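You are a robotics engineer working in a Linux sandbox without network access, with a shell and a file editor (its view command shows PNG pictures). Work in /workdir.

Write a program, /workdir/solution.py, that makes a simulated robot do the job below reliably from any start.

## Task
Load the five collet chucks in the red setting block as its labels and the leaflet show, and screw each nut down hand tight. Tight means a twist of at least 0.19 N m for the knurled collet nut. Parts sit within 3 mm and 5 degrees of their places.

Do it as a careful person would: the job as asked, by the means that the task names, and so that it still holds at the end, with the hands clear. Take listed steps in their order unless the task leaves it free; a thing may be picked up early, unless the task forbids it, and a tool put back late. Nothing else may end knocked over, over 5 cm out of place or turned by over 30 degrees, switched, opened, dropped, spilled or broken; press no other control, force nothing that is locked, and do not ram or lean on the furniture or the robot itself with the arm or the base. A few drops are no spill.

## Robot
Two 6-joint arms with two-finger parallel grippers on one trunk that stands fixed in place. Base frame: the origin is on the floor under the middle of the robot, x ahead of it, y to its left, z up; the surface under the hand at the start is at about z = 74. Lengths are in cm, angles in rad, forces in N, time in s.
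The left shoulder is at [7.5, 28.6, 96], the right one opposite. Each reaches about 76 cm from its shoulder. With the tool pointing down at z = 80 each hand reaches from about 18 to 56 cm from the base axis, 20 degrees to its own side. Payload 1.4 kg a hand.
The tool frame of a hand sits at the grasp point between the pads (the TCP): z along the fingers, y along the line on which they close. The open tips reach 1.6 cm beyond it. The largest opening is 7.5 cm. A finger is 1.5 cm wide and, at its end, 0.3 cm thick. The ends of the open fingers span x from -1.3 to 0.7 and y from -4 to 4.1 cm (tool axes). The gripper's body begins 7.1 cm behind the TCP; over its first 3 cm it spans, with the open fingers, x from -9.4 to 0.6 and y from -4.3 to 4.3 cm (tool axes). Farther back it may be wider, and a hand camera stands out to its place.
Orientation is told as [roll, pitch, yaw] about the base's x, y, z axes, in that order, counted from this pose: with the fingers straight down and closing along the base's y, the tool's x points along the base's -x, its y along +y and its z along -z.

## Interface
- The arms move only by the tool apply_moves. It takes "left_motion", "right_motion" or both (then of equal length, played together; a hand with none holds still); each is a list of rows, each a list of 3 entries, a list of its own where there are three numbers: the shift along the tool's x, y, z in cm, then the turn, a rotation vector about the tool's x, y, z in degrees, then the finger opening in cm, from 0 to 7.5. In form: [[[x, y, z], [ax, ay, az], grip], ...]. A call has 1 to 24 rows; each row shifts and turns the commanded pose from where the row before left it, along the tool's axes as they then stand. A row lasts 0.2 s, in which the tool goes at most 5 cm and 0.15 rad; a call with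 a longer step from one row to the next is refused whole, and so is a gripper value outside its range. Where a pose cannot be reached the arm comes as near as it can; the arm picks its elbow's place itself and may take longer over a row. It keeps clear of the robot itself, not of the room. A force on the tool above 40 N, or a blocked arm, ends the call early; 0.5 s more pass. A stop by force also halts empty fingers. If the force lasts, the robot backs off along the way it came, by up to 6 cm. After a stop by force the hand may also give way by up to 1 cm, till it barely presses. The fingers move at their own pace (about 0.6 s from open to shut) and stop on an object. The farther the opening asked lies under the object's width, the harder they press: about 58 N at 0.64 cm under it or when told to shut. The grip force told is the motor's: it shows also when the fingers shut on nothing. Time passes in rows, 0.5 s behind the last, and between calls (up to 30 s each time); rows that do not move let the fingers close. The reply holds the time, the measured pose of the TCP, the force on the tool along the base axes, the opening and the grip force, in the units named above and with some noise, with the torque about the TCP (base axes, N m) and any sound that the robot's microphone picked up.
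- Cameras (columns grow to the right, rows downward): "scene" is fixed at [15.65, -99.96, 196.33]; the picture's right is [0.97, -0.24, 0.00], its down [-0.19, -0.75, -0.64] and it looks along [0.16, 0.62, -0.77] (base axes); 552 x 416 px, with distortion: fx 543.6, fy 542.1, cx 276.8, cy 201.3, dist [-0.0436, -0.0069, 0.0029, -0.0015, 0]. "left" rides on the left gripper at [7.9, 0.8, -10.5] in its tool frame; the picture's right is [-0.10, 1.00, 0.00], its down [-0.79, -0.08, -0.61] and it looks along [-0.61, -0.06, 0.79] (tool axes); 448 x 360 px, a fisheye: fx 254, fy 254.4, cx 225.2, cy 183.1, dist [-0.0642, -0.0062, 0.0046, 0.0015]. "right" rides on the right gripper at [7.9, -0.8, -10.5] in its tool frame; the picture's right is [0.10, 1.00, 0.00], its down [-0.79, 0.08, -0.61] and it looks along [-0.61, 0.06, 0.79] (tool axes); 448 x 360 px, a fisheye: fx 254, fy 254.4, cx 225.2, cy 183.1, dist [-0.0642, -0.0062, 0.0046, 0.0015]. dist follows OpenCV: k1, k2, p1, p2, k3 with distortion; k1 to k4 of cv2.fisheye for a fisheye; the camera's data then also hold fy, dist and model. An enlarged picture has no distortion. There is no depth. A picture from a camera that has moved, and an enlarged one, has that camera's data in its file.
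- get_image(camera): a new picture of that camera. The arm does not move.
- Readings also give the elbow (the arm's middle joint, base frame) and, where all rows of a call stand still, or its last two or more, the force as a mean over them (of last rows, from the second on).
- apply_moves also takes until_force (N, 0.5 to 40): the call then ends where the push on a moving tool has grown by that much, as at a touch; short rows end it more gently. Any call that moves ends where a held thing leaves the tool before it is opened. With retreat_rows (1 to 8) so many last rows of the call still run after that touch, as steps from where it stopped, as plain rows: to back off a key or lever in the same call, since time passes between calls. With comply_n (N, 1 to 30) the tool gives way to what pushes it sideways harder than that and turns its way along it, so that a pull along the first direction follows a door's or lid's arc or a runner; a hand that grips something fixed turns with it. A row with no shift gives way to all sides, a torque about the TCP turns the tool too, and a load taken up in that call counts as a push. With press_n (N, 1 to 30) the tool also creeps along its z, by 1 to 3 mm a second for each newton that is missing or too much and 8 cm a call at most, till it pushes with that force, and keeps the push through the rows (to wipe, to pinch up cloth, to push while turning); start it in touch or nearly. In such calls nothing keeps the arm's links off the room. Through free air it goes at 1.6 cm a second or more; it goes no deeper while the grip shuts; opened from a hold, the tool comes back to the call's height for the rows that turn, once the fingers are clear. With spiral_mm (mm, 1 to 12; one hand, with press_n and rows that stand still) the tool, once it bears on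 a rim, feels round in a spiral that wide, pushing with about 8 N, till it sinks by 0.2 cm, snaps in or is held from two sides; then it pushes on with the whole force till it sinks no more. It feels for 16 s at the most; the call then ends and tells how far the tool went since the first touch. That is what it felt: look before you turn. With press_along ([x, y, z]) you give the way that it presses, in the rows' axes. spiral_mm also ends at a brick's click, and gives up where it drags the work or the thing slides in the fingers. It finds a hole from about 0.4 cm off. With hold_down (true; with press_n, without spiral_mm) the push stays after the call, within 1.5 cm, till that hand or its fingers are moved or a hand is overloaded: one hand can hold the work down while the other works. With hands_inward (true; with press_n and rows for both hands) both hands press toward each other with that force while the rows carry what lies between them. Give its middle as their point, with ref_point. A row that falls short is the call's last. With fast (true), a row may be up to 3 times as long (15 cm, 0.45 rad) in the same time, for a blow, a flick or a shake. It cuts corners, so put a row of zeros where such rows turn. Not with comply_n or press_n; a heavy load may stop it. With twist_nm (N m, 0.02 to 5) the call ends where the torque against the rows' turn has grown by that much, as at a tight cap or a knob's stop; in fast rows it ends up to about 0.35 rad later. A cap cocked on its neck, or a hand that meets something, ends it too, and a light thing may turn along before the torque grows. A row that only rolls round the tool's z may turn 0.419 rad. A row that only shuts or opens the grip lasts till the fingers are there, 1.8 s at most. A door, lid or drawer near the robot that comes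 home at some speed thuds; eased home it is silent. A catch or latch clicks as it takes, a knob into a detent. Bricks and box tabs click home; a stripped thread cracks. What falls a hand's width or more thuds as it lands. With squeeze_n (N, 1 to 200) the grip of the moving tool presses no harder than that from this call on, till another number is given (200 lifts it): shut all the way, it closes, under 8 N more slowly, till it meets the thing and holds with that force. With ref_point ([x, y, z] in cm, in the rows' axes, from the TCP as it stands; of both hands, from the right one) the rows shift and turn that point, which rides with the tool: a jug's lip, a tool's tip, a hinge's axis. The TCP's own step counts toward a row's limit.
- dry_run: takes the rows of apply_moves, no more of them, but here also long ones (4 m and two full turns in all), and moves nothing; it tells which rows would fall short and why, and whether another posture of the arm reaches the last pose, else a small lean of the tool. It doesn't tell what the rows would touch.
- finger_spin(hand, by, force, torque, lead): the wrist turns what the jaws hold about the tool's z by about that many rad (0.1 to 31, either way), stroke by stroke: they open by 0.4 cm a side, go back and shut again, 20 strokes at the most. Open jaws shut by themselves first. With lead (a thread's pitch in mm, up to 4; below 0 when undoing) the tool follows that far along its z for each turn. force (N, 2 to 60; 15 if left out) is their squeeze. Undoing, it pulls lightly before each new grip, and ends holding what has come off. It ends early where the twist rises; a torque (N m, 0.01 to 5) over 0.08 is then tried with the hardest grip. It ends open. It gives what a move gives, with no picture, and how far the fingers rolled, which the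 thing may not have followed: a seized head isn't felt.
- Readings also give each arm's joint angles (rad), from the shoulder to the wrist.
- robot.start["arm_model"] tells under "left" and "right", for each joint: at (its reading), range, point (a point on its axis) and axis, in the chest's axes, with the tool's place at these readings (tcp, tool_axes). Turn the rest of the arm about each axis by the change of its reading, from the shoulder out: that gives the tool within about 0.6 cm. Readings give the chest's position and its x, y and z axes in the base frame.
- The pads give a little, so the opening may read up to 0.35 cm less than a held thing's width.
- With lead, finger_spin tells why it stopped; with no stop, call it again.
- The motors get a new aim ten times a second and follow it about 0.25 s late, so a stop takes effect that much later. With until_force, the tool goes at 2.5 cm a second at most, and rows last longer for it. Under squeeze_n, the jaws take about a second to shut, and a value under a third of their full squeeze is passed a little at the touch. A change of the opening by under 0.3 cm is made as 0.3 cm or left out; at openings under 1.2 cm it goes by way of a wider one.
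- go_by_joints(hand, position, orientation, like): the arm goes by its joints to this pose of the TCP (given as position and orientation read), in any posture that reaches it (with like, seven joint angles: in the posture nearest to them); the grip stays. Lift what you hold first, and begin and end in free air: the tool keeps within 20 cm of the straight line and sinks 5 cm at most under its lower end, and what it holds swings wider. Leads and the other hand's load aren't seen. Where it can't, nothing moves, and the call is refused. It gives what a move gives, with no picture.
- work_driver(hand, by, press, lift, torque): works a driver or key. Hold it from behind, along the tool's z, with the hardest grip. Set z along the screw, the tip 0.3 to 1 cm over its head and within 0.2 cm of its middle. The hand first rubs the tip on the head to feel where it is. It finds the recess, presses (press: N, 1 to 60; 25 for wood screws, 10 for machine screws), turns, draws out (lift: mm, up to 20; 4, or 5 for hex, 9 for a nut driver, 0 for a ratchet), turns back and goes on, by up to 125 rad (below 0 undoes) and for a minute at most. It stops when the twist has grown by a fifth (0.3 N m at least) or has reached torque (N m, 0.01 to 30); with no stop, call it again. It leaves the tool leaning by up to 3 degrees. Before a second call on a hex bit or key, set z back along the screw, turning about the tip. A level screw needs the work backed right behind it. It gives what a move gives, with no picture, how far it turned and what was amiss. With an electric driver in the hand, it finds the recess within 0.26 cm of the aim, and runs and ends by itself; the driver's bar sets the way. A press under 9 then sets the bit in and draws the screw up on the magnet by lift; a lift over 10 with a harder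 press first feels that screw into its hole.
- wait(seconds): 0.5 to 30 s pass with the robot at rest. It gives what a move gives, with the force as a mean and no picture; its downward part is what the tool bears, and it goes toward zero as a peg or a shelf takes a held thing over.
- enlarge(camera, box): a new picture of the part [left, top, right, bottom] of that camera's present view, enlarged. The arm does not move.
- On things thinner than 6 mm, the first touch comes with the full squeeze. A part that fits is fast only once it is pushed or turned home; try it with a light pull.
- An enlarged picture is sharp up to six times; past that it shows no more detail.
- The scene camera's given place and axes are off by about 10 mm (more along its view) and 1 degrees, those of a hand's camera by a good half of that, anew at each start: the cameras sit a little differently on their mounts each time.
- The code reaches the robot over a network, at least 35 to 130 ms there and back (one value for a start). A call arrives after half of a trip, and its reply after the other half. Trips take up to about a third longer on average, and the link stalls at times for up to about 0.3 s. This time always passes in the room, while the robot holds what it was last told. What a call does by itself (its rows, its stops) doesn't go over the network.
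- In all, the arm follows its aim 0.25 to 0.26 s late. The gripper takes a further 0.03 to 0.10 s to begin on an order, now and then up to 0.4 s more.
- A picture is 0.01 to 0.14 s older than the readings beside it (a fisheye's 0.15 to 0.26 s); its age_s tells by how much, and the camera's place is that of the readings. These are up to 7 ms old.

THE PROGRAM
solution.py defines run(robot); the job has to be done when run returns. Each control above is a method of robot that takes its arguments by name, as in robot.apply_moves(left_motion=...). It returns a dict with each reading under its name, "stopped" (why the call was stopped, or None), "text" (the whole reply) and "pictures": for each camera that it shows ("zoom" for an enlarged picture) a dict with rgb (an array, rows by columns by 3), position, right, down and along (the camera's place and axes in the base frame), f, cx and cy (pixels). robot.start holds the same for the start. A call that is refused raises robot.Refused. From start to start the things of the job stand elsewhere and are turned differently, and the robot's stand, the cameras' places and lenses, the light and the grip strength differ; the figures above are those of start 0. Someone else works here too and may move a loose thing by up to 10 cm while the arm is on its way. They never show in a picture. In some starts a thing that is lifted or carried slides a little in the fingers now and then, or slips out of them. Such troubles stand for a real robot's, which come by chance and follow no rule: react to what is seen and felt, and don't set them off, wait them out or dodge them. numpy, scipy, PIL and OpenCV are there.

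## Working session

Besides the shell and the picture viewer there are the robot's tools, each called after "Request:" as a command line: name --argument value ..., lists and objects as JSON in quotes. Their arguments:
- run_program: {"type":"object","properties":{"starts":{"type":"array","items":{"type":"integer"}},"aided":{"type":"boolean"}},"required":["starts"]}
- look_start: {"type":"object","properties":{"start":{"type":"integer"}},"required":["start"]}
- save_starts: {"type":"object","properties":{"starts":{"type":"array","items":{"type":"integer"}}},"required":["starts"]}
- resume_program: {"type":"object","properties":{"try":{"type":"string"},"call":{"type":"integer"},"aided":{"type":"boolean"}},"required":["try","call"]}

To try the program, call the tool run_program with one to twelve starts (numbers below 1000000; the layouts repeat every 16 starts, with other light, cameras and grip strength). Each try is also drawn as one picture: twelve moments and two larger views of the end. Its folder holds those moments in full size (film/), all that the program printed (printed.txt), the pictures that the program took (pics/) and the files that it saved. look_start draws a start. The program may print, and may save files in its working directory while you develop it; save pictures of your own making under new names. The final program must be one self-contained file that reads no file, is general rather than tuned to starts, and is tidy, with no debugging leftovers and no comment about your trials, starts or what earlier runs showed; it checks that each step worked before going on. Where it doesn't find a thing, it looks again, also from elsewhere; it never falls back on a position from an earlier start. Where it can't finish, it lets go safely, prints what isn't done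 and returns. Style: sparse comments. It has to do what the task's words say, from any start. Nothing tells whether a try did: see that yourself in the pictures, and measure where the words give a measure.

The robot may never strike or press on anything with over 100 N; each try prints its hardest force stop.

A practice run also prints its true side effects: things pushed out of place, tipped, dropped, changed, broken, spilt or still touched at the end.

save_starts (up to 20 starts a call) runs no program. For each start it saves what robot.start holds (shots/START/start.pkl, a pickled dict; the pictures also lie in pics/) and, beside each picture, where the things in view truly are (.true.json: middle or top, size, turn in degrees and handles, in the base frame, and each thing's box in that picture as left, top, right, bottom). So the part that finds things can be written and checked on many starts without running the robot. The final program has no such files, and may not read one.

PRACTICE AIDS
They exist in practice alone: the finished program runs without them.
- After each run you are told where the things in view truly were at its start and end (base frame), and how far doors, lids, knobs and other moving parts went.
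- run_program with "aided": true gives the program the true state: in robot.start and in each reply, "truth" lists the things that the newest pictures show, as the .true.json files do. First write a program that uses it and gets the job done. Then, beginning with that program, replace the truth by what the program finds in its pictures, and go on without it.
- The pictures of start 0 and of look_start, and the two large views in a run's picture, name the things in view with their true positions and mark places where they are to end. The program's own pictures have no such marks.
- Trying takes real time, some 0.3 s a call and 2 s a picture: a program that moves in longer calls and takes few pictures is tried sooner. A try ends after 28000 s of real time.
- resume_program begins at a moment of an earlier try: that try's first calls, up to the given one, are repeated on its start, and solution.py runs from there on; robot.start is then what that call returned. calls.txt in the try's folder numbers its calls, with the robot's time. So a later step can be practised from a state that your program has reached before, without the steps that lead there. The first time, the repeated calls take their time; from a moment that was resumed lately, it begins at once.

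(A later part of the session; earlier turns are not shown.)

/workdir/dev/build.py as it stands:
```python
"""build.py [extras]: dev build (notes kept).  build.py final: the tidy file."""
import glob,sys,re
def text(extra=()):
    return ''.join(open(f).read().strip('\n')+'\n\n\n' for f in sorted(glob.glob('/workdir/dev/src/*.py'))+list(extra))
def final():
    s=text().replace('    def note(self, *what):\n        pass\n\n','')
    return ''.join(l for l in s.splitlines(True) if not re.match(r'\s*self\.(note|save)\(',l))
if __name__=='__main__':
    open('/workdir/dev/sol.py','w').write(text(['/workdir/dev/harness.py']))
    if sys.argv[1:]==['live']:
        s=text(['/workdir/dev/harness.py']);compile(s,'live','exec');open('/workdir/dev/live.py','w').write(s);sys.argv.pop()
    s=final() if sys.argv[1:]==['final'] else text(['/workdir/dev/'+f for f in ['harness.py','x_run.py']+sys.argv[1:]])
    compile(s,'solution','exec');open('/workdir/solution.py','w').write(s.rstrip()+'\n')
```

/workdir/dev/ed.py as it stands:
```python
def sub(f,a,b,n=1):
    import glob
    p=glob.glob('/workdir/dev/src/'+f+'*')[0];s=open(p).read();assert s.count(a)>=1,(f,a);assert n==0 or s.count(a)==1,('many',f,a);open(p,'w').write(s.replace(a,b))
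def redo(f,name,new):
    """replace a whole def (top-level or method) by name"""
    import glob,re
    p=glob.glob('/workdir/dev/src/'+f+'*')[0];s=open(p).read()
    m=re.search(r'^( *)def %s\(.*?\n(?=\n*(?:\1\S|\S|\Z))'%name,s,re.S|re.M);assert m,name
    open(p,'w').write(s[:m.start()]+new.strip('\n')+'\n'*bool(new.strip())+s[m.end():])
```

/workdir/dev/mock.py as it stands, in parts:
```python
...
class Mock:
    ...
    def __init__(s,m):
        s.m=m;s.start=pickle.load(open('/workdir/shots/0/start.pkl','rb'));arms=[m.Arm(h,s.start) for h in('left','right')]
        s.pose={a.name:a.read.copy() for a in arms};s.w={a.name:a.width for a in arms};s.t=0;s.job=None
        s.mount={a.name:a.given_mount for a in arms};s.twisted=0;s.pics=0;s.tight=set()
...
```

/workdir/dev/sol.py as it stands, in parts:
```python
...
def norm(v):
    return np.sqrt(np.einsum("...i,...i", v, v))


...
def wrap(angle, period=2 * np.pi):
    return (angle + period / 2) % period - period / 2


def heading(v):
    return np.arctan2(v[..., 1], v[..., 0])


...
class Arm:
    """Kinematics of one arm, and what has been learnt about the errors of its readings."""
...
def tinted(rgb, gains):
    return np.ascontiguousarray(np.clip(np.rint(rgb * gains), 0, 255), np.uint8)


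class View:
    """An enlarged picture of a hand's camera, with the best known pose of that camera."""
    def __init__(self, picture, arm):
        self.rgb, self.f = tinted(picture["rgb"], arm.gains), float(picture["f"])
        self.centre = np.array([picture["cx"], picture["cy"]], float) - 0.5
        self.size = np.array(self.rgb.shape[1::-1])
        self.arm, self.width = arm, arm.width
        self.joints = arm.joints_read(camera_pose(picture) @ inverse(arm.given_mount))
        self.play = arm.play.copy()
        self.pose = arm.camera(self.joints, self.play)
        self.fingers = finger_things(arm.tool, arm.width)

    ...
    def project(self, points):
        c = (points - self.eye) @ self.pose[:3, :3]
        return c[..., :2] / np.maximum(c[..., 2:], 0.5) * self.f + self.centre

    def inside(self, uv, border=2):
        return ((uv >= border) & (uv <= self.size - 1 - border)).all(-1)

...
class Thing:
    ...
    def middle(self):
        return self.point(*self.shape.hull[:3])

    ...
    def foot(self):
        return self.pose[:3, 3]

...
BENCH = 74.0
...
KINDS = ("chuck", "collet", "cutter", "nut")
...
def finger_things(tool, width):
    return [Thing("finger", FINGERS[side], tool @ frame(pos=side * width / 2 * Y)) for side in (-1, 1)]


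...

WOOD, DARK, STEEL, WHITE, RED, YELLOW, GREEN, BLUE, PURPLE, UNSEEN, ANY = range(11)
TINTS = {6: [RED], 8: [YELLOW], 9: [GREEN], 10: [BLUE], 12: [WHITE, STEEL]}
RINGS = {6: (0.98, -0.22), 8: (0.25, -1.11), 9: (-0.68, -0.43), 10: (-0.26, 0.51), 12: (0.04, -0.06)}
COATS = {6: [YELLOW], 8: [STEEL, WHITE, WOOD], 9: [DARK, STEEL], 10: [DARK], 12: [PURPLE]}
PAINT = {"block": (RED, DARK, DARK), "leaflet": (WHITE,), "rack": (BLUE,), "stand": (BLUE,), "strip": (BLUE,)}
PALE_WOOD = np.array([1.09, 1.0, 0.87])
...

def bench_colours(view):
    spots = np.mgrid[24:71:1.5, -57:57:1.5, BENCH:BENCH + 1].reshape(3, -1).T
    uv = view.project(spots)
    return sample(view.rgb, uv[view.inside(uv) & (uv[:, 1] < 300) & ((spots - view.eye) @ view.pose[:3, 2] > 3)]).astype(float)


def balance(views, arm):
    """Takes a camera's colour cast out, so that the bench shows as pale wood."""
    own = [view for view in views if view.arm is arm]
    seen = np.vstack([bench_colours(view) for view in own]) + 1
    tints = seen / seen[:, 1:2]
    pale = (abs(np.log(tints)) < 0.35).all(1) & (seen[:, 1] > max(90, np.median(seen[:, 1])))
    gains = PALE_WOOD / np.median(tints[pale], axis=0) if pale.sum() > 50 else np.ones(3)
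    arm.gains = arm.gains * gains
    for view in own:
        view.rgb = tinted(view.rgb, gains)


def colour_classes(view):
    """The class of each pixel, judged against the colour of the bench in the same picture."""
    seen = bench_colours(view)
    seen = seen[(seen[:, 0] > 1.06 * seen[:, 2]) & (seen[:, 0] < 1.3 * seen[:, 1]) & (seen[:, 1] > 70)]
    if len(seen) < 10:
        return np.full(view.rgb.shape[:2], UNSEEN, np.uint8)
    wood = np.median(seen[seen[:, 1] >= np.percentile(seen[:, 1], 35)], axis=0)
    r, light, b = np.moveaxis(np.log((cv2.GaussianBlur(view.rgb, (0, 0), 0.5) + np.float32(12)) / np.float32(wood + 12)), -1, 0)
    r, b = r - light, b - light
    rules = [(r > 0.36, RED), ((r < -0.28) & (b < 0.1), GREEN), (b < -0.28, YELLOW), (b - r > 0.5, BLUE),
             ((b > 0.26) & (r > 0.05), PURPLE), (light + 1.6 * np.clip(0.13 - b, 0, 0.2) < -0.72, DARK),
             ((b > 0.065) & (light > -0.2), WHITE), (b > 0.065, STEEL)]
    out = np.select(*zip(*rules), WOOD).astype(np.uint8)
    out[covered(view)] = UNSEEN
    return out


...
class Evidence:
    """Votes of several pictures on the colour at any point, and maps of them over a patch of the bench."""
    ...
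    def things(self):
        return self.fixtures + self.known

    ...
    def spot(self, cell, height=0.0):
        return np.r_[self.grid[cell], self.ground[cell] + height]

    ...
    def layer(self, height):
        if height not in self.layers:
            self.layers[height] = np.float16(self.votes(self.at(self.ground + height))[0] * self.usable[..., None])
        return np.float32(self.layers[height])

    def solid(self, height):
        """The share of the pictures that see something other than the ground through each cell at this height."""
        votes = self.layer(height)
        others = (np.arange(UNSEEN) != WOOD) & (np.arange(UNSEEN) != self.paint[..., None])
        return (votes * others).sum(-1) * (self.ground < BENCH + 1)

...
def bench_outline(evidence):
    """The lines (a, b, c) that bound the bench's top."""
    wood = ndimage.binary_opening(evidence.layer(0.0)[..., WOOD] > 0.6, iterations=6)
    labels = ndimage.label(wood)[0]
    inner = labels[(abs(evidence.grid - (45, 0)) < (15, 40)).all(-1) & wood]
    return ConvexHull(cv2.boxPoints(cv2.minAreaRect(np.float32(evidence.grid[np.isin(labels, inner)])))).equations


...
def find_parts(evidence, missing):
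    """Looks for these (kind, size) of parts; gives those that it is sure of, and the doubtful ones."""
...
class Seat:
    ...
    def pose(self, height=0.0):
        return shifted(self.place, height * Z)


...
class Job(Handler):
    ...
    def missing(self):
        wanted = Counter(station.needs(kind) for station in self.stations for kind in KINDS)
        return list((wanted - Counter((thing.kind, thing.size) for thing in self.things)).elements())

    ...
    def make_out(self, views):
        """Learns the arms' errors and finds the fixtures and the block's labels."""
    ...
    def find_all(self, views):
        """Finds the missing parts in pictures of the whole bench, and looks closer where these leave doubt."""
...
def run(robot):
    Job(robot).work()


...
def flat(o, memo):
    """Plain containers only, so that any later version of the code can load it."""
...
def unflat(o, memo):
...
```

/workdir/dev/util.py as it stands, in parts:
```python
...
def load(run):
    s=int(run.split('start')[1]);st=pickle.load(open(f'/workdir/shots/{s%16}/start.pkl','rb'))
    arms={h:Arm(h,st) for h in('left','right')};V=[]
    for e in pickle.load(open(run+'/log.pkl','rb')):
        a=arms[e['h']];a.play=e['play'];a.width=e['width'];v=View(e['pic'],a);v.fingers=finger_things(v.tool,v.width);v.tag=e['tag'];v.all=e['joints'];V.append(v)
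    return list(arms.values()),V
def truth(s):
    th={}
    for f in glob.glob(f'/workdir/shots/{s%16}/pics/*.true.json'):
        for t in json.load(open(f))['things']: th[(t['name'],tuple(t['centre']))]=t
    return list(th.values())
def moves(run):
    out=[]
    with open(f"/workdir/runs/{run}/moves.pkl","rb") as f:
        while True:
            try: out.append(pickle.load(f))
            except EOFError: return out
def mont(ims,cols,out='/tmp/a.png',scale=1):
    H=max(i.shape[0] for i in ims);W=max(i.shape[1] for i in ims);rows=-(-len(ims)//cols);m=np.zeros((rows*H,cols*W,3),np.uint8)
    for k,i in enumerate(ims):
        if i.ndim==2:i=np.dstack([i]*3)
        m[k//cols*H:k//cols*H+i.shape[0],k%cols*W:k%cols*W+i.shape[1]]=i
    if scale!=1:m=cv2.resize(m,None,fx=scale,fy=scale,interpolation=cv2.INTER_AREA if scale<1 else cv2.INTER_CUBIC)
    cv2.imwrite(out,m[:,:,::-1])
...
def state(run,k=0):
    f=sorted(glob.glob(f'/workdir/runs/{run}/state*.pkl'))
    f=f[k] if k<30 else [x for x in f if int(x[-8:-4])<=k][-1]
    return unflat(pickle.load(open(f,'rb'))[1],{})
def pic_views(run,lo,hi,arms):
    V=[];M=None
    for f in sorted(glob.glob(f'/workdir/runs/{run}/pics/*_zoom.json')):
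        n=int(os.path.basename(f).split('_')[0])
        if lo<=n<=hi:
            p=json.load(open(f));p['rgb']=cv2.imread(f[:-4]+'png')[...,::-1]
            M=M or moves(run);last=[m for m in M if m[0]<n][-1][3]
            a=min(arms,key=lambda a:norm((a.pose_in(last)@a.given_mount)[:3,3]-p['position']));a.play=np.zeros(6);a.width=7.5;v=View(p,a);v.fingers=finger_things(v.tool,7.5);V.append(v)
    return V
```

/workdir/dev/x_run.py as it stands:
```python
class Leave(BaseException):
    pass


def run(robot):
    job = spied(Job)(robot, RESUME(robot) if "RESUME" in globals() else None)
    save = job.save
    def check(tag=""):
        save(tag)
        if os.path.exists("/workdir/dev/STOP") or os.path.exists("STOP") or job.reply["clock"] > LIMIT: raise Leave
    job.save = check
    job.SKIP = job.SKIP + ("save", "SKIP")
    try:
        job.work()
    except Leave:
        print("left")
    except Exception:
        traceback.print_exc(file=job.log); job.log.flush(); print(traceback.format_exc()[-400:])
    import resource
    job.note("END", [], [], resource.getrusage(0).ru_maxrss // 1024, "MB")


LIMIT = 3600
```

```bash
cd /workdir/dev; cat > q.py <<'E'
from ed import *
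sub('20','''        self.centre = np.array([picture["cx"]''','''        self.burnt = (picture["rgb"].max(-1) > 250) & (picture["rgb"].min(-1) > 190)
        self.centre = np.array([picture["cx"]''')
sub('40','WOOD, DARK, STEEL, WHITE, RED, YELLOW, GREEN, BLUE, PURPLE, UNSEEN, ANY = range(11)','WOOD, GLARE, DARK, STEEL, WHITE, RED, YELLOW, GREEN, BLUE, PURPLE, UNSEEN, ANY = range(12)')
sub('40','12: [WHITE, STEEL]}','12: [WHITE, STEEL, GLARE]}')
sub('40','8: [STEEL, WHITE, WOOD]','8: [STEEL, WHITE, WOOD, GLARE]')
redo('40','bench_colours','''
def bench_colours(view):
    """Colours from where the bench should be, and which of them are burnt out."""
    spots = np.mgrid[24:71:1.5, -57:57:1.5, BENCH:BENCH + 1].reshape(3, -1).T
    uv = view.project(spots)
    u, v = np.int32(uv[view.inside(uv) & (uv[:, 1] < 300) & ((spots - view.eye) @ view.pose[:3, 2] > 3)]).T
    return view.rgb[v, u].astype(float), view.burnt[v, u]
''')
sub('40','np.vstack([bench_colours(view) for view in own]) + 1','np.vstack([colours[~burnt] for colours, burnt in map(bench_colours, own)]) + 1')
sub('40','''    seen = bench_colours(view)
    seen = seen[(seen[:, 0] > 1.06 * seen[:, 2]) & (seen[:, 0] < 1.3 * seen[:, 1]) & (seen[:, 1] > 70)]
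''','''    seen, burnt = bench_colours(view)
    glaring = burnt.sum() > 0.25 * len(burnt)
    seen = np.outer(seen[burnt, 2], PALE_WOOD / PALE_WOOD[2]) if glaring else seen
    seen = seen[(seen[:, 0] > 1.06 * seen[:, 2]) & (seen[:, 0] < 1.3 * seen[:, 1]) & (seen[:, 1] > 70)]
''')
sub('40','rules = [(r > 0.36, RED),','rules = [(view.burnt & glaring, GLARE), (r > 0.36, RED),')
sub('40','(np.arange(UNSEEN) != WOOD) &','(np.arange(UNSEEN) > GLARE) &')
sub('40','evidence.layer(0.0)[..., WOOD] > 0.6','evidence.layer(0.0)[..., [WOOD, GLARE]].sum(-1) > 0.6')
E
python3 q.py; python3 build.py; cat > t_all.py <<'E'
from util import *
import sys,time
class J(Job):
    def __init__(s,run):
        st=pickle.load(open('/workdir/shots/0/start.pkl','rb'))
        s.arms=[Arm(h,st) for h in('left','right')];s.things=[];s.stations=[];s.hints=[]
        for a,b in zip(s.arms,state(run)['arms']):
            a.given_mount=b.given_mount;a.mount=b.given_mount.copy()
    def inspect(s,spot): s.looks.append(spot[:2].round())
def survey_views(run,arms,gain=(1,1)):
    V=[];M=moves(run)
    for f in sorted(glob.glob(f'/workdir/runs/{run}/pics/*_zoom.json'))[:24]:
        n=int(os.path.basename(f).split('_')[0]);p=json.load(open(f));k=len(V)%2
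        p['rgb']=np.uint8(np.clip(cv2.imread(f[:-4]+'png')[...,::-1]*float(gain[k]),0,255))
        a=arms[k];a.play=np.zeros(6);a.width=7.5;v=View(p,a);v.fingers=finger_things(v.tool,7.5);V.append(v)
    return V
def judge(j,run):
    T=truth(int(run.split('start')[1]));bad=[]
    names={'red':6,'yellow':8,'green':9,'blue':10,'white':12,'gold':6,'silver':8,'grey':9,'black':10,'purple':12}
    for t in j.things:
        if t.kind in('collet','cutter','chuck'):
            c=[x for x in T if (t.kind=='chuck' and 'chuck' in x['name']) or names.get(x['name'].split()[0])==t.size and (x['name'].endswith('collet'))==(t.kind=='collet')]
            if c and min(norm(t.middle-x['centre']) for x in c)>2.5: bad.append(f'{t.kind}{t.size}@{t.middle.round()}:{t.rating:.2f}')
    return bad
if __name__=='__main__':
  for arg in sys.argv[1:]:
    run,*g=arg.split(':');g=[float(x) for x in g] or (1,1)
    j=J(run);j.looks=[];V=survey_views(run,j.arms,g);t=time.time()
    try: j.make_out(V);j.find_all(V)
    except Exception as e: print(arg,'FAILED',repr(e));continue
    b=j.things[0];o=[round(float(-(l[:2]@b.foot[:2]+l[2]))) for l in sorted(j.bench,key=lambda l:wrap(heading(l[:2])+.5))]
    print(arg,''.join(str(s.size) for s in j.stations),o,np.array([t.rating for t in j.things[:4]]),'missing',[k[:3]+str(s) for k,s in j.missing()],'WRONG',judge(j,run),'looks',len(j.looks),'min %.2f'%min(t.rating for t in j.things if t.kind in KINDS),'%.0fs'%(time.time()-t),flush=True)
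E
(timeout 550 python3 t_all.py 023_start79 023_start68:1:1.45 023_start72:1.4:1 023_start76:1:1.5 023_start77:1.3:1 023_start78:1:1.4 > /tmp/o1 2>&1 &  timeout 550 python3 t_all.py 023_start80:1:1.3 023_start81:1.6:1 023_start82:1:1.45 023_start83:1.4:1 023_start87:1:1.45 023_start90:1.35:1.35 > /tmp/o2 2>&1; wait); cat /tmp/o1 /tmp/o2
```

```text
023_start79 6891012 [39, 72, 27, 66] [0.72 0.91 0.92 0.91] missing ['col6', 'cut9', 'col12'] WRONG [] looks 8 min 0.55 20s
023_start68:1:1.45 6891012 [29, 72, 27, 66] [0.66 0.79 0.93 0.93] missing ['chu0', 'col12'] WRONG [] looks 8 min 0.42 18s
023_start72:1.4:1 6891012 [28, 66, 28, 62] [0.72 0.9  0.92 0.93] missing ['nut0'] WRONG [] looks 8 min 0.56 20s
023_start76:1:1.5 6891012 [38, 76, 30, 66] [0.73 0.9  0.95 0.92] missing ['col12'] WRONG [] looks 8 min 0.41 19s
023_start77:1.3:1 6891012 [29, 65, 34, 72] [0.78 0.89 0.91 0.98] missing [] WRONG [] looks 0 min 0.59 21s
023_start78:1:1.4 6891012 [40, 71, 28, 66] [0.67 0.81 0.92 0.94] missing ['col12'] WRONG [] looks 8 min 0.45 23s
023_start80:1:1.3 6891012 [28, 62, 32, 66] [0.7  0.68 0.88 0.84] missing [] WRONG [] looks 0 min 0.52 19s
023_start81:1.6:1 6891012 [29, 65, 33, 62] [0.84 0.88 0.95 0.92] missing [] WRONG [] looks 0 min 0.62 19s
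023_start82:1:1.45 6891012 [29, 67, 27, 66] [0.69 0.84 0.94 0.94] missing ['col12'] WRONG [] looks 8 min 0.58 20s
023_start83:1.4:1 6891012 [29, 66, 33, 67] [0.8  0.95 0.92 0.95] missing [] WRONG [] looks 0 min 0.55 21s
023_start87:1:1.45 6891012 [39, 67, 28, 66] [0.7  0.79 0.93 0.91] missing ['chu0', 'col12'] WRONG [] looks 8 min 0.35 20s
023_start90:1.35:1.35 6891012 [28, 65, 33, 66] [0.78 0.92 0.95 0.94] missing [] WRONG [] looks 0 min 0.59 24s
```

```bash
cd /workdir/dev; cat > q.py <<'E'
from t_all import *
ims=[]
for arg in ('023_start79','023_start76:1:1.5','023_start87:1:1.45'):
    run,*g=arg.split(':');g=[float(x) for x in g] or (1,1)
    j=J(run);j.looks=[];V=survey_views(run,j.arms,g);j.make_out(V)
    pickle.dump((flat((V,j.things,j.arms)) if 0 else (V,j.things,j.arms)),open(f'/tmp/{run}.pkl','wb'))
    e=Evidence(V);L=e.layer(0.0)
    ims.append(np.uint8(255*np.dstack([L[...,WOOD],L[...,GLARE],L[...,[WHITE,STEEL,DARK]].sum(-1)]).clip(0,1))[::-1,::-1])
    ims.append(np.uint8(255*(L[...,[WOOD,GLARE]].sum(-1)>.6))[::-1,::-1])
mont(ims,2,scale=1.6)
E
python3 q.py
```

```text
(no output)
```

View /tmp/a.png

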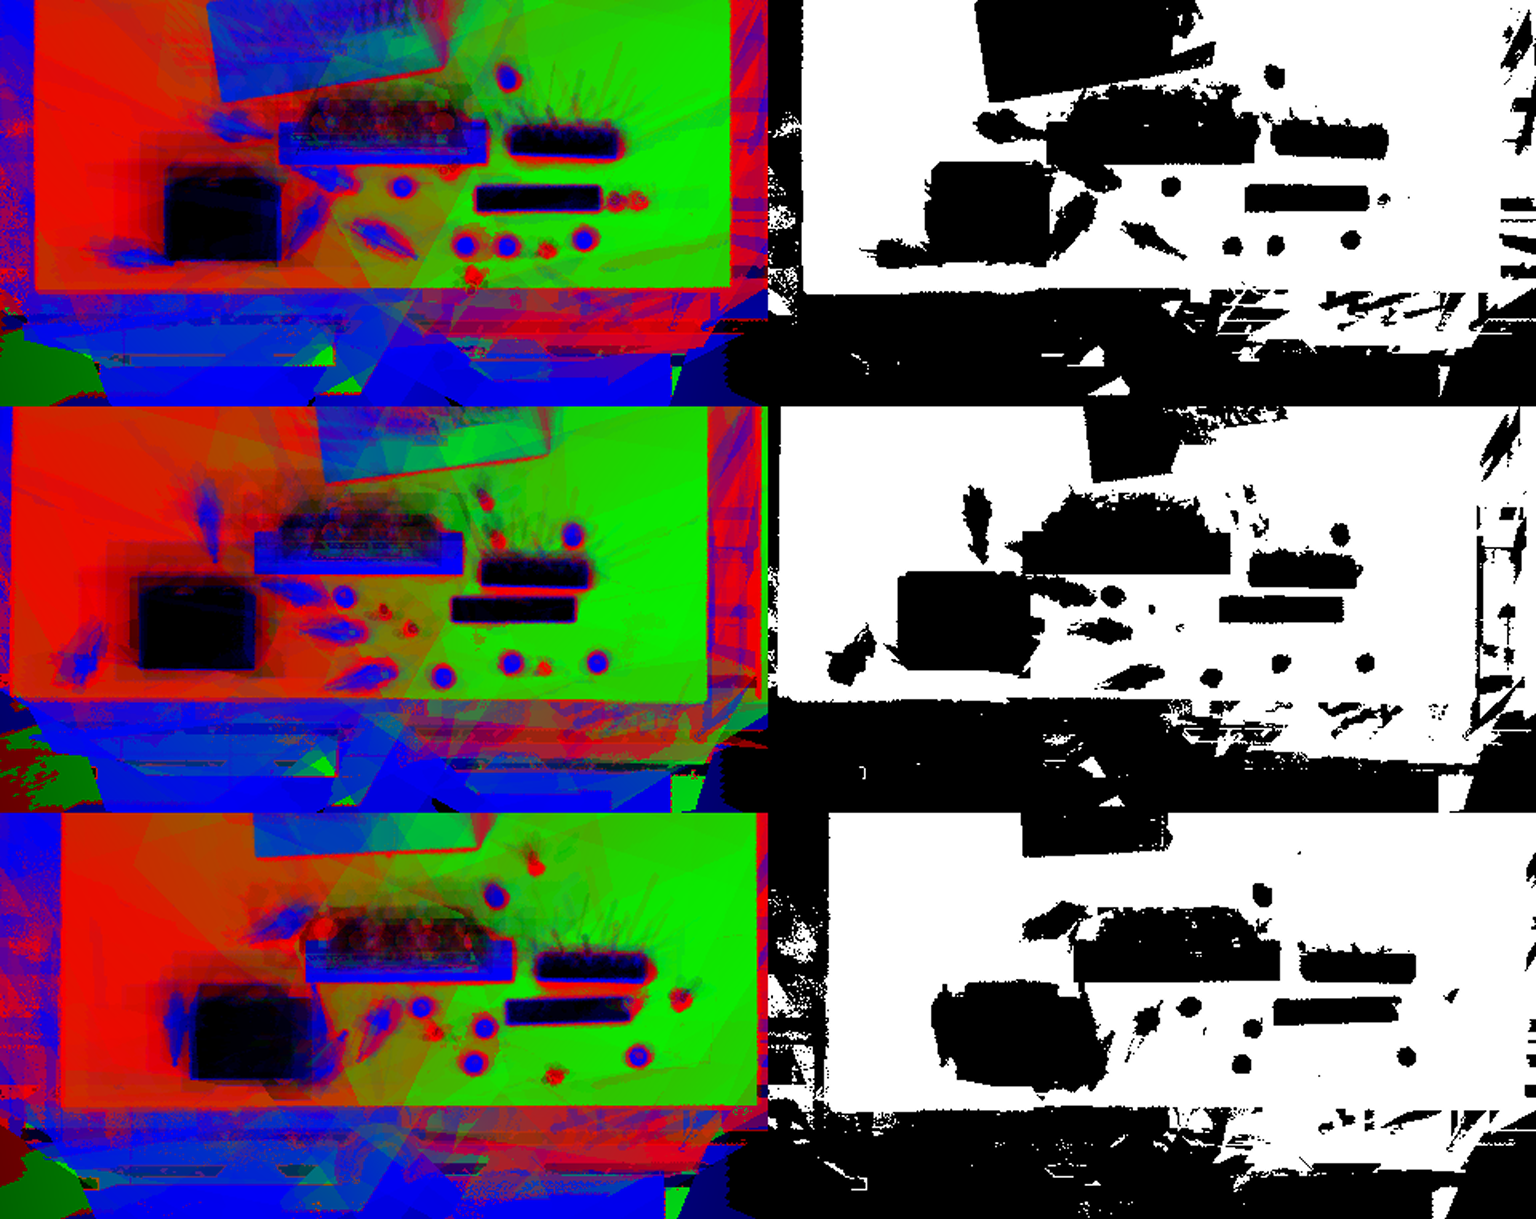

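```bash
cd /workdir/dev; cat > q.py <<'E'
from ed import *
sub('40','def bench_colours(view):','def bench_colours(view, near=24, far=71):')
sub('40','np.mgrid[24:71:1.5,','np.mgrid[near:far:1.5,')
sub('40','for colours, burnt in map(bench_colours, own)])','for colours, burnt in (bench_colours(view, 33, 62) for view in own)])')
E
python3 q.py; python3 build.py; cat > q.py <<'E'
from t_all import *
ims=[]
for arg in ('023_start79','023_start76:1:1.5','023_start87:1:1.45'):
    run,*g=arg.split(':');g=[float(x) for x in g] or (1,1)
    j=J(run);j.looks=[];V=survey_views(run,j.arms,g);j.make_out(V);print([a.gains for a in j.arms],[a.gains for a in state(run)['arms']])
    e=Evidence(V);L=e.layer(0.0)
    ims.append(np.uint8(255*np.dstack([L[...,WOOD],L[...,GLARE],L[...,[WHITE,STEEL,DARK]].sum(-1)]).clip(0,1))[::-1,::-1])
    ims.append(np.uint8(255*(L[...,[WOOD,GLARE]].sum(-1)>.6))[::-1,::-1])
mont(ims,2,scale=1.6)
E
python3 q.py
```

```text
[array([1.05, 1.  , 0.98]), array([1.06, 1.  , 0.94])] [array([1.05, 1.  , 0.98]), array([1.09, 1.  , 0.87])]
[array([1.06, 1.  , 0.95]), array([1.01, 1.  , 0.94])] [array([1.06, 1.  , 0.95]), array([1., 1., 1.])]
[array([1.  , 1.  , 1.04]), array([0.98, 1.  , 0.94])] [array([1.  , 1.  , 1.04]), array([0.95, 1.  , 1.07])]
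```

View /tmp/a.png

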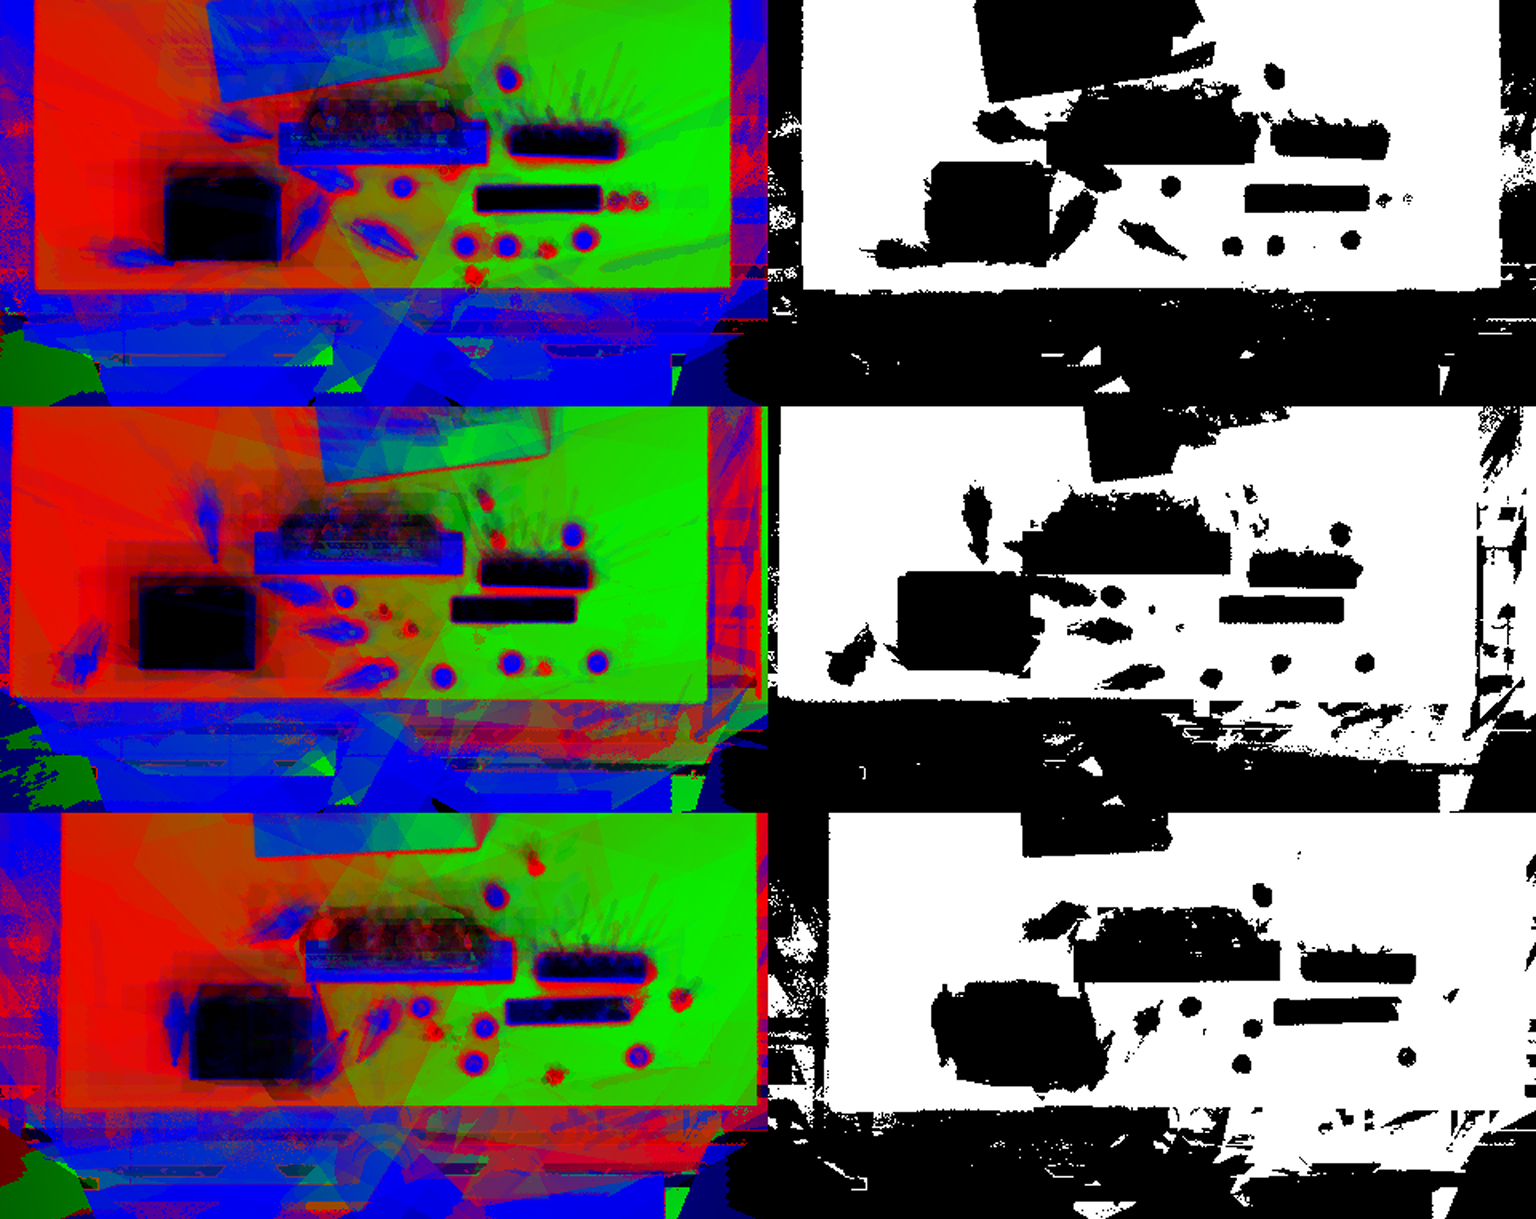

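```bash
cd /workdir/dev; cat > q.py <<'E'
from ed import *
sub('40','''    glaring = burnt.sum() > 0.25 * len(burnt)
    seen = np.outer(seen[burnt, 2], PALE_WOOD / PALE_WOOD[2]) if glaring else seen
    seen = seen[(seen[:, 0] > 1.06 * seen[:, 2]) & (seen[:, 0] < 1.3 * seen[:, 1]) & (seen[:, 1] > 70)]
''','''    wooden = ~burnt & (seen[:, 0] > 1.06 * seen[:, 2]) & (seen[:, 0] < 1.3 * seen[:, 1]) & (seen[:, 1] > 70)
    glaring = burnt.sum() > wooden.sum()
    seen = np.outer(seen[burnt, 2], PALE_WOOD / PALE_WOOD[2]) if glaring else seen[wooden]
''')
sub('40','(b > 0.065, STEEL)]','((b > 0.065) | glaring & (light < -0.2), STEEL)]')
E
python3 q.py; python3 build.py; (timeout 550 python3 t_all.py 023_start79 023_start68:1:1.45 023_start72:1.4:1 023_start76:1:1.5 023_start77:1.3:1 023_start78:1:1.4 023_start68:1:1.25 023_start76:1.2:1.3 020_start40 019_start17 > /tmp/o1 2>&1 &  timeout 550 python3 t_all.py 023_start80:1:1.3 023_start81:1.6:1 023_start82:1:1.45 023_start83:1.4:1 023_start87:1:1.45 023_start90:1.35:1.35 023_start87:1.15:1.3 023_start82:.7:.7 023_start78:1:.6 023_start79:1:.9 > /tmp/o2 2>&1; wait); cat /tmp/o1 /tmp/o2
```

```text
023_start79 6891012 [28, 65, 27, 66] [0.71 0.91 0.92 0.91] missing ['col6', 'col9', 'col12'] WRONG [] looks 8 min 0.49 22s
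023_start68:1:1.45 6891012 [29, 66, 27, 66] [0.67 0.79 0.93 0.93] missing ['chu0', 'col10', 'col12'] WRONG [] looks 8 min 0.42 21s
023_start72:1.4:1 6891012 [29, 66, 28, 62] [0.72 0.9  0.92 0.93] missing ['nut0'] WRONG [] looks 8 min 0.56 20s
023_start76:1:1.5 6891012 [29, 66, 27, 66] [0.73 0.9  0.95 0.92] missing ['col12'] WRONG [] looks 8 min 0.58 21s
023_start77:1.3:1 6891012 [27, 65, 34, 65] [0.78 0.89 0.91 0.98] missing [] WRONG [] looks 0 min 0.59 20s
023_start78:1:1.4 6891012 [28, 65, 28, 65] [0.67 0.81 0.92 0.94] missing ['col12'] WRONG [] looks 8 min 0.51 21s
023_start68:1:1.25 6891012 [29, 66, 27, 66] [0.7  0.78 0.93 0.94] missing ['chu0'] WRONG [] looks 8 min 0.41 20s
023_start76:1.2:1.3 6891012 [28, 65, 27, 66] [0.73 0.91 0.96 0.93] missing [] WRONG [] looks 0 min 0.48 23s
020_start40 6891012 [28, 66, 28, 62] [0.73 0.89 0.92 0.92] missing ['nut0'] WRONG [] looks 8 min 0.56 30s
019_start17 6891012 [28, 66, 33, 62] [0.82 0.86 0.94 0.92] missing [] WRONG [] looks 0 min 0.49 30s
023_start80:1:1.3 6891012 [28, 62, 32, 66] [0.7  0.68 0.88 0.84] missing ['col8', 'col12'] WRONG [] looks 8 min 0.52 21s
023_start81:1.6:1 6891012 [28, 65, 33, 62] [0.84 0.88 0.95 0.92] missing [] WRONG [] looks 0 min 0.62 21s
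023_start82:1:1.45 6891012 [29, 65, 27, 66] [0.69 0.84 0.94 0.94] missing ['col12'] WRONG [] looks 8 min 0.58 21s
023_start83:1.4:1 6891012 [29, 66, 33, 69] [0.8  0.95 0.92 0.95] missing ['chu0'] WRONG [] looks 8 min 0.56 20s
023_start87:1:1.45 6891012 [29, 66, 28, 66] [0.7  0.79 0.93 0.91] missing ['chu0', 'col12'] WRONG [] looks 8 min 0.53 20s
023_start90:1.35:1.35 6891012 [27, 65, 33, 65] [0.78 0.92 0.95 0.94] missing ['chu0'] WRONG [] looks 8 min 0.59 21s
023_start87:1.15:1.3 6891012 [27, 66, 28, 65] [0.71 0.84 0.93 0.91] missing ['chu0', 'col12'] WRONG [] looks 8 min 0.51 19s
023_start82:.7:.7 6891012 [29, 66, 27, 66] [0.72 0.83 0.93 0.93] missing [] WRONG [] looks 0 min 0.56 21s
023_start78:1:.6 6891012 [28, 65, 28, 66] [0.68 0.81 0.91 0.93] missing [] WRONG [] looks 0 min 0.49 29s
023_start79:1:.9 6891012 [39, 69, 27, 66] [0.71 0.91 0.92 0.91] missing ['cut9', 'col12'] WRONG [] looks 8 min 0.48 30s
```

```bash
cd /workdir/dev; cat > q.py <<'E'
from ed import *
sub('40','WOOD, GLARE, DARK, STEEL, WHITE, RED, YELLOW, GREEN, BLUE, PURPLE, UNSEEN, ANY = range(12)','WOOD, GLARE, SHADE, DARK, STEEL, WHITE, RED, YELLOW, GREEN, BLUE, PURPLE, UNSEEN, ANY = range(13)')
sub('40','((b > 0.065) | glaring & (light < -0.2), STEEL)]','(b > 0.065, STEEL), (glaring & (light < -0.2), SHADE)]')
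sub('40','(np.arange(UNSEEN) > GLARE) &','(np.arange(UNSEEN) > SHADE) &')
sub('40','12: [WHITE, STEEL, GLARE]}','12: [WHITE, STEEL, GLARE, SHADE]}')
sub('40','8: [STEEL, WHITE, WOOD, GLARE]','8: [STEEL, WHITE, WOOD, GLARE, SHADE]')
E
python3 q.py; python3 build.py; cat > q.py <<'E'
from t_all import *
run='023_start79'
j=J(run);j.looks=[];V=survey_views(run,j.arms);j.make_out(V);j.find_all(V);print(j.missing(),j.looks)
e=Evidence(V,j.things[:5],j.bench)
ims=[np.uint8(255*e.solid(h).clip(0,1))[::-1,::-1] for h in(1.0,3.4)]
views,_,_=unflat(pickle.load(open(f'/workdir/runs/{run}/n002_inspect.pkl','rb')),{})
fs=sorted(glob.glob(f'/workdir/runs/{run}/pics/*_zoom.json'))[27:30]
for v,f in zip(views,fs):
    raw=cv2.imread(f[:-4]+'png')[...,::-1];v.rgb=tinted(raw,j.arms[1].gains);v.burnt=(raw.max(-1)>250)&(raw.min(-1)>190)
pal=np.array([(200,170,100),(255,255,200),(120,100,60),(0,0,0),(130,130,160),(255,255,255),(255,0,0),(255,255,0),(0,200,0),(0,0,255),(200,0,200),(0,90,90)],np.uint8)
ims+=[ims[0]*0]+[v.rgb for v in views]+[pal[colour_classes(v)] for v in views]
e=Evidence(views,j.things,j.bench,(45.7,-43.4),18)
s,d=find_parts(e,j.missing());print([(t.kind,t.size,t.middle,round(t.rating,2)) for t in s+d])
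mont(ims,3,scale=1.1)
E
python3 q.py
```

```text
[('collet', 6), ('collet', 12)] [array([ 37., -30.]), array([ 46., -47.]), array([30.,  1.]), array([ 45., -32.]), array([ 44., -26.]), array([30.,  8.]), array([62., -8.]), array([62., -1.])]
[('collet', 6, array([ 36.77, -30.53,  75.88]), 0.65), ('collet', 12, array([ 45.72, -47.9 ,  75.82]), 0.5)]
```

View /tmp/a.png

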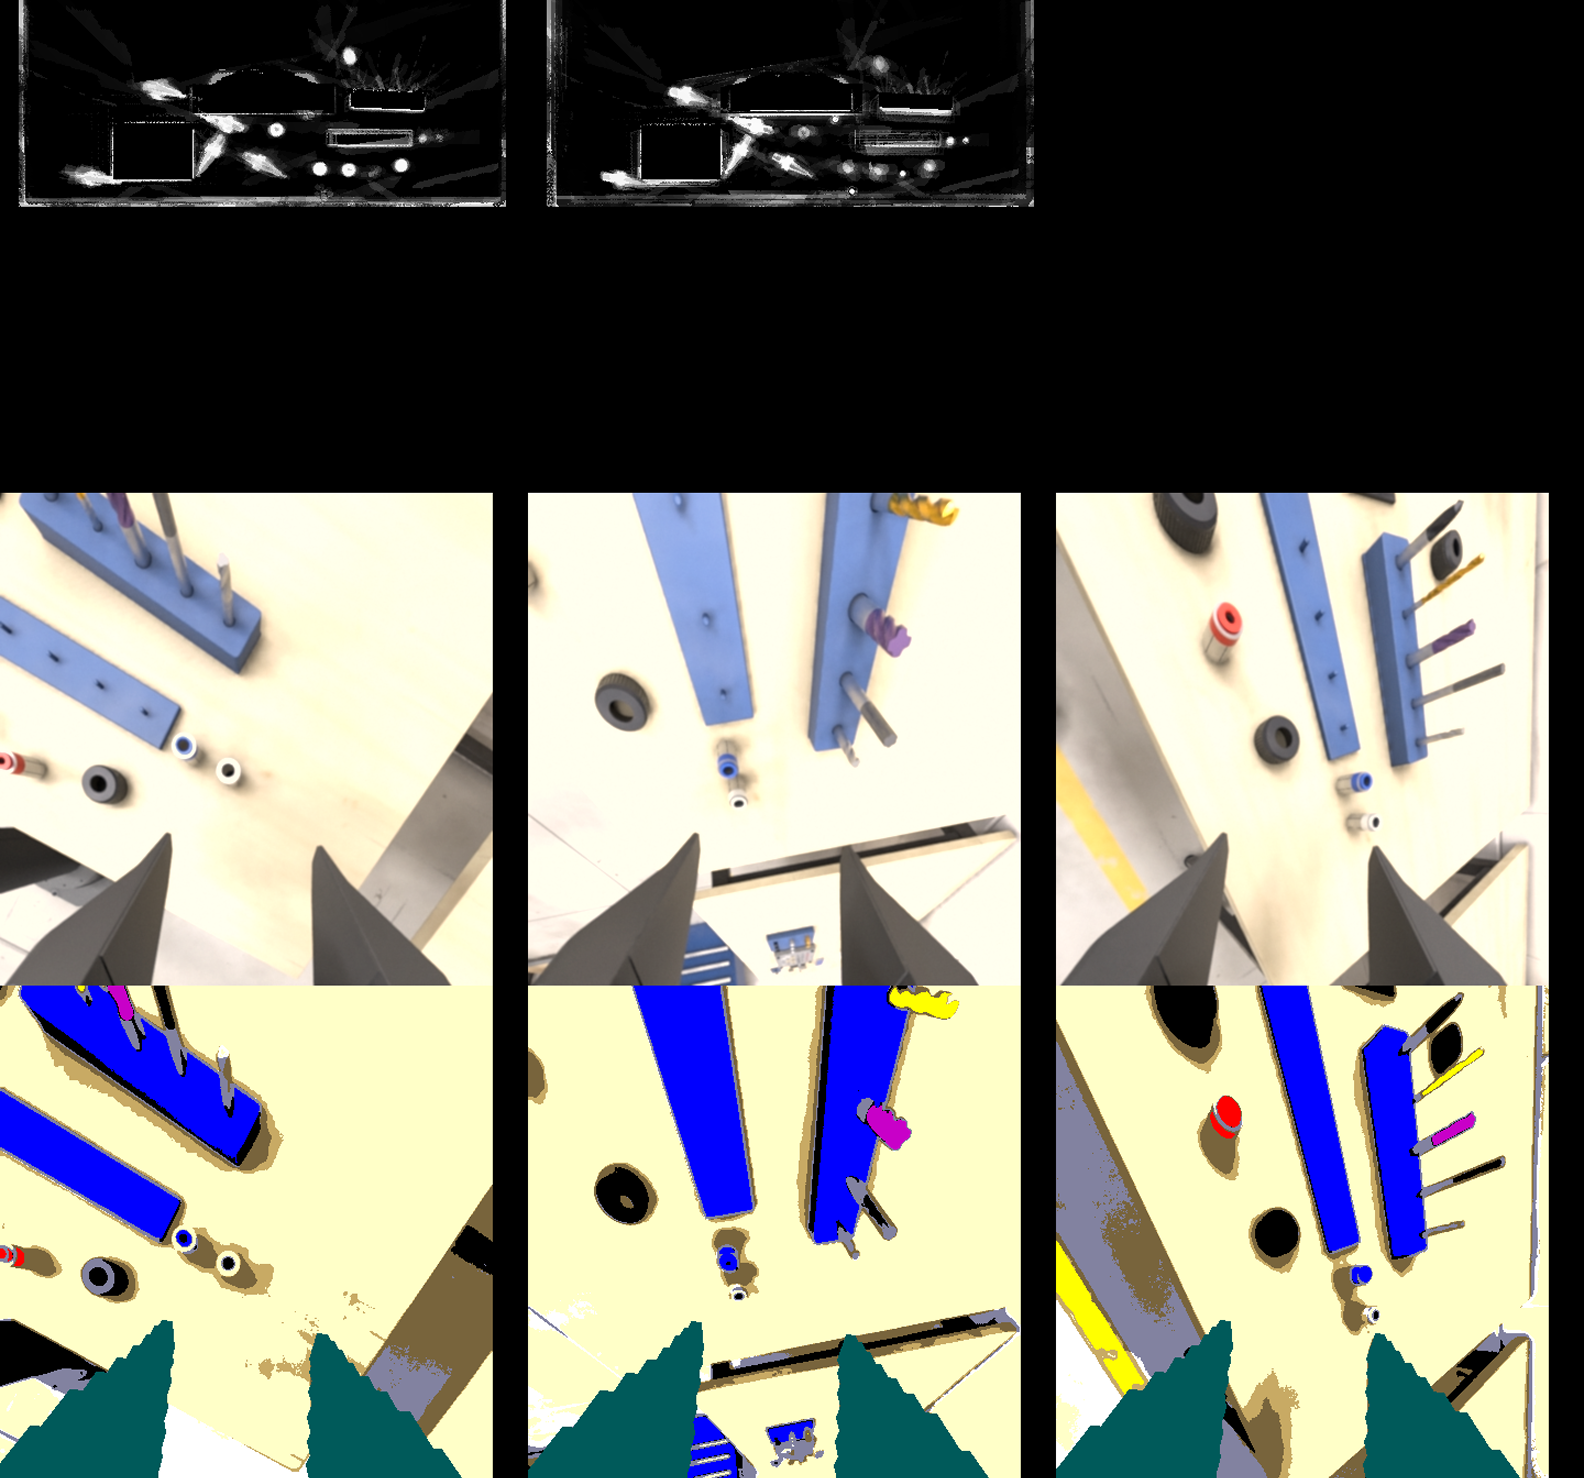

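```bash
cd /workdir/dev; cat x_test.py; grep -n "TROUBLE\|MOVE\|found\|inspect\|LAY" /workdir/runs/023_start77/log.txt | sed -n '12,200p' | cut -c1-330 | head -60
```

```text
def lay_cutters(job, sizes):
    """Practice only: lays cutters on the bench and forgets them."""
    for size in sizes:
        part = next(t for t in job.things if t.kind == "cutter" and t.size == size)
        planner = job.planner()
        move = min((planner.move(part, Seat(shifted(rest.place, 0.7 * Z))) for rest in planner.rests(part, 20)), key=lambda m: m.cost)
        job.note("LAY", [], [], part, move.cost, move.seat.place[:3, 3])
        if move.cost < NEVER:
            job.pick(move)
            job.put(move.arm, move.seat)
            job.lose(part)
    job.hints = job.hints[:1]


_step = Job.step
def step(self, kind, stations):
    if kind == "cutter" and os.getcwd().endswith(("start77", "start81")) and not os.path.exists("laid"):
        open("laid", "w").close()
        lay_cutters(self, (6, 10, 12) if os.getcwd().endswith("77") else (8, 9))
    return _step(self, kind, stations)
Job.step = step
128:[300 t474 r889 c67] TROUBLE the collet is not where it was
133:[305 t484 r901 c68] n060_inspect [ 55.51 -26.8   76.  ] (collet12@[ 53.3 -34.8  75.9]) (0.69) () ()
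135:[305 t484 r902 c68] MOVE collet9@[38.7  4.8 75.9] left 0.72 to 9 [50.26 -0.24 85.  ] 3.39 30.00
150:[332 t521 r953 c70] MOVE collet8@[ 58.7 -19.7  75.8] right 1.03 to 8 [50.25  6.16 85.  ] 3.19 40.00
155:[345 t540 r980 c70] TROUBLE stopped in row 8 (right hand): the held thing left the tool; the commanded pose is now the measured one
160:[355 t555 r1001 c71] n070_inspect [57.44 -6.91 76.  ] () () () ()
161:[406 t635 r1125 c74] found () doubtful () missing ((collet 8))
165:[412 t648 r1146 c75] n071_inspect [71.3 64.8 75.5] () () () ()
169:[418 t659 r1161 c75] n072_inspect [63.2 64.8 75.5] () () () ()
173:[424 t668 r1173 c76] n073_inspect [ 26.9 -64.8  75.5] () () () ()
177:[430 t676 r1187 c76] n074_inspect [ 39.2 -64.8  75.5] () () () ()
181:[436 t688 r1201 c77] n075_inspect [24.5 64.8 75.5] () () () ()
185:[442 t703 r1218 c77] n076_inspect [ 50.  -18.6  76.3] () () () ()
189:[448 t714 r1235 c78] n077_inspect [55.1 -9.9 75.5] () () () ()
191:[448 t714 r1235 c78] MOVE collet6@[ 60.9 -27.1  75.7] right 1.14 to 6 [50.25 12.56 85.  ] 3.19 40.00
206:[481 t756 r1299 c79] MOVE collet12@[ 53.3 -34.8  75.9] right 1.17 to 12 [ 50.27 -13.04  85.  ] 3.36 20.00
221:[556 t860 r1495 c84] found () doubtful () missing ((collet 8))
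225:[562 t874 r1517 c85] n092_inspect [39.5 64.5 75.5] () () () ()
229:[568 t886 r1536 c85] n093_inspect [74.3 64.8 75.5] () () () ()
233:[574 t897 r1557 c85] n094_inspect [28.7 64.2 75.5] () () () ()
237:[580 t908 r1576 c86] n095_inspect [ 29.3 -64.8  75.5] () () () ()
241:[587 t921 r1594 c86] n096_inspect [62.9 64.8 75.5] () () () ()
245:[594 t936 r1616 c87] n097_inspect [55.1 -9.6 75.5] () () () ()
249:[600 t947 r1635 c87] n098_inspect [ 51.2 -18.6  76.3] () () (collet8@[ 59.2 -16.5  75.8]) (0.34)
250:[600 t947 r1635 c87] TROUBLE a collet is not to be found
252:[650 t1021 r1771 c91] found () doubtful () missing ((collet 8))
256:[656 t1036 r1792 c91] n099_inspect [75.8 64.8 75.5] () () () ()
260:[662 t1047 r1807 c92] n100_inspect [38.6 64.5 75.5] () () () ()
264:[668 t1056 r1819 c92] n101_inspect [29.  64.5 75.5] () () () ()
268:[675 t1068 r1834 c92] n102_inspect [65.9 64.8 75.5] () () () ()
272:[681 t1079 r1847 c93] n103_inspect [ 28.1 -64.8  75.5] () () () ()
276:[689 t1096 r1869 c93] n104_inspect [ 50.  -18.6  76.3] () () () ()
280:[693 t1099 r1878 c94] n105_inspect [ 55.1 -11.7  75.5] (collet8@[ 59.5 -15.9  75.1]) (0.67) () ()
282:[693 t1099 r1878 c95] MOVE collet8@[ 59.5 -15.9  75.1] right 9.66 to None [ 34.26 -30.89  74.97] 1.42 109.19
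290:[714 t1137 r1928 c97] MOVE collet8@[ 33.8 -32.5  75.1] right 3.89 to 8 [50.25  6.16 85.  ] 3.11 60.00
305:[741 t1172 r1984 c99] LAY cutter6@[ 48.4 -31.   79.1] 1.04 [ 31.16 -36.99  75.  ]
312:[759 t1201 r2019 c100] LAY cutter10@[ 48.1 -27.   78.4] 0.93 [ 33.17 -22.82  75.2 ]
319:[775 t1226 r2051 c101] LAY cutter12@[ 48.7 -35.   78.6] 0.90 [42.5  10.33 75.3 ]
326:[842 t1326 r2179 c105] found (cutter12@[41.   6.4 74.6]) doubtful () missing ((cutter 6) (cutter 10))
330:[848 t1340 r2193 c105] n125_inspect [74.6 64.8 75.5] () () () ()
334:[854 t1348 r2205 c106] n126_inspect [40.7 64.5 75.5] () () (cutter10@[28.  65.7 74.5] cutter10@[29.6 65.7 74.5] cutter10@[29.6 65.7 74.5]) (0.30 0.26 0.23)
338:[860 t1357 r2215 c106] n127_inspect [66.2 64.8 75.5] () () () ()
342:[866 t1367 r2226 c107] n128_inspect [33.5 64.5 75.5] () () () ()
346:[872 t1379 r2239 c107] n129_inspect [ 26.9 -64.8  75.5] () () () ()
350:[878 t1388 r2252 c108] n130_inspect [24.8 64.8 75.5] () () (cutter10@[22.  58.8 74.4]) (0.34)
354:[885 t1403 r2269 c108] n131_inspect [ 50.  -18.6  76.3] () () () ()
358:[892 t1417 r2284 c109] n132_inspect [ 55.1 -11.1  75.5] () () () ()
363:[898 t1429 r2298 c110] n133_inspect [ 32.14 -41.54  76.  ] (cutter6@[ 32.9 -41.6  74.3]) (0.78) (cutter10@[ 22.7 -23.6  74.5]) (0.31)
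364:[948 t1504 r2391 c112] found () doubtful () missing ((cutter 10))
368:[954 t1516 r2403 c113] n134_inspect [71.6 64.5 75.5] () () (cutter10@[74.7 64.7 74.4]) (0.32)
372:[960 t1528 r2417 c114] n135_inspect [41.3 64.5 75.5] (cutter10@[50.6 65.  74.3]) (0.48) () ()
374:[960 t1528 r2417 c114] MOVE cutter9@[ 49.  -38.9  79.7] right 0.27 to 9 [50.26 -0.24 85.  ] 5.60 30.00
399:[1003 t1572 r2488 c115] MOVE cutter8@[ 49.3 -43.   78. ] right 0.54 to 8 [50.25  6.16 85.  ] 5.23 40.00
418:[1036 t1616 r2553 c117] MOVE cutter12@[41.   6.4 74.6] left 0.77 to 12 [ 50.27 -13.04  85.  ] 6.37 60.00
440:[1076 t1669 r2632 c120] TROUBLE no hand can take the cutter
442:[1076 t1669 r2633 c121] TROUBLE no hand can take the cutter
444:[1076 t1669 r2633 c121] TROUBLE no hand can take the cutter
446:[1076 t1669 r2634 c121] TROUBLE no hand can take the cutter
448:[1076 t1669 r2634 c122] TROUBLE no hand can take the cutter
450:[1076 t1669 r2635 c122] TROUBLE no hand can take the cutter
```

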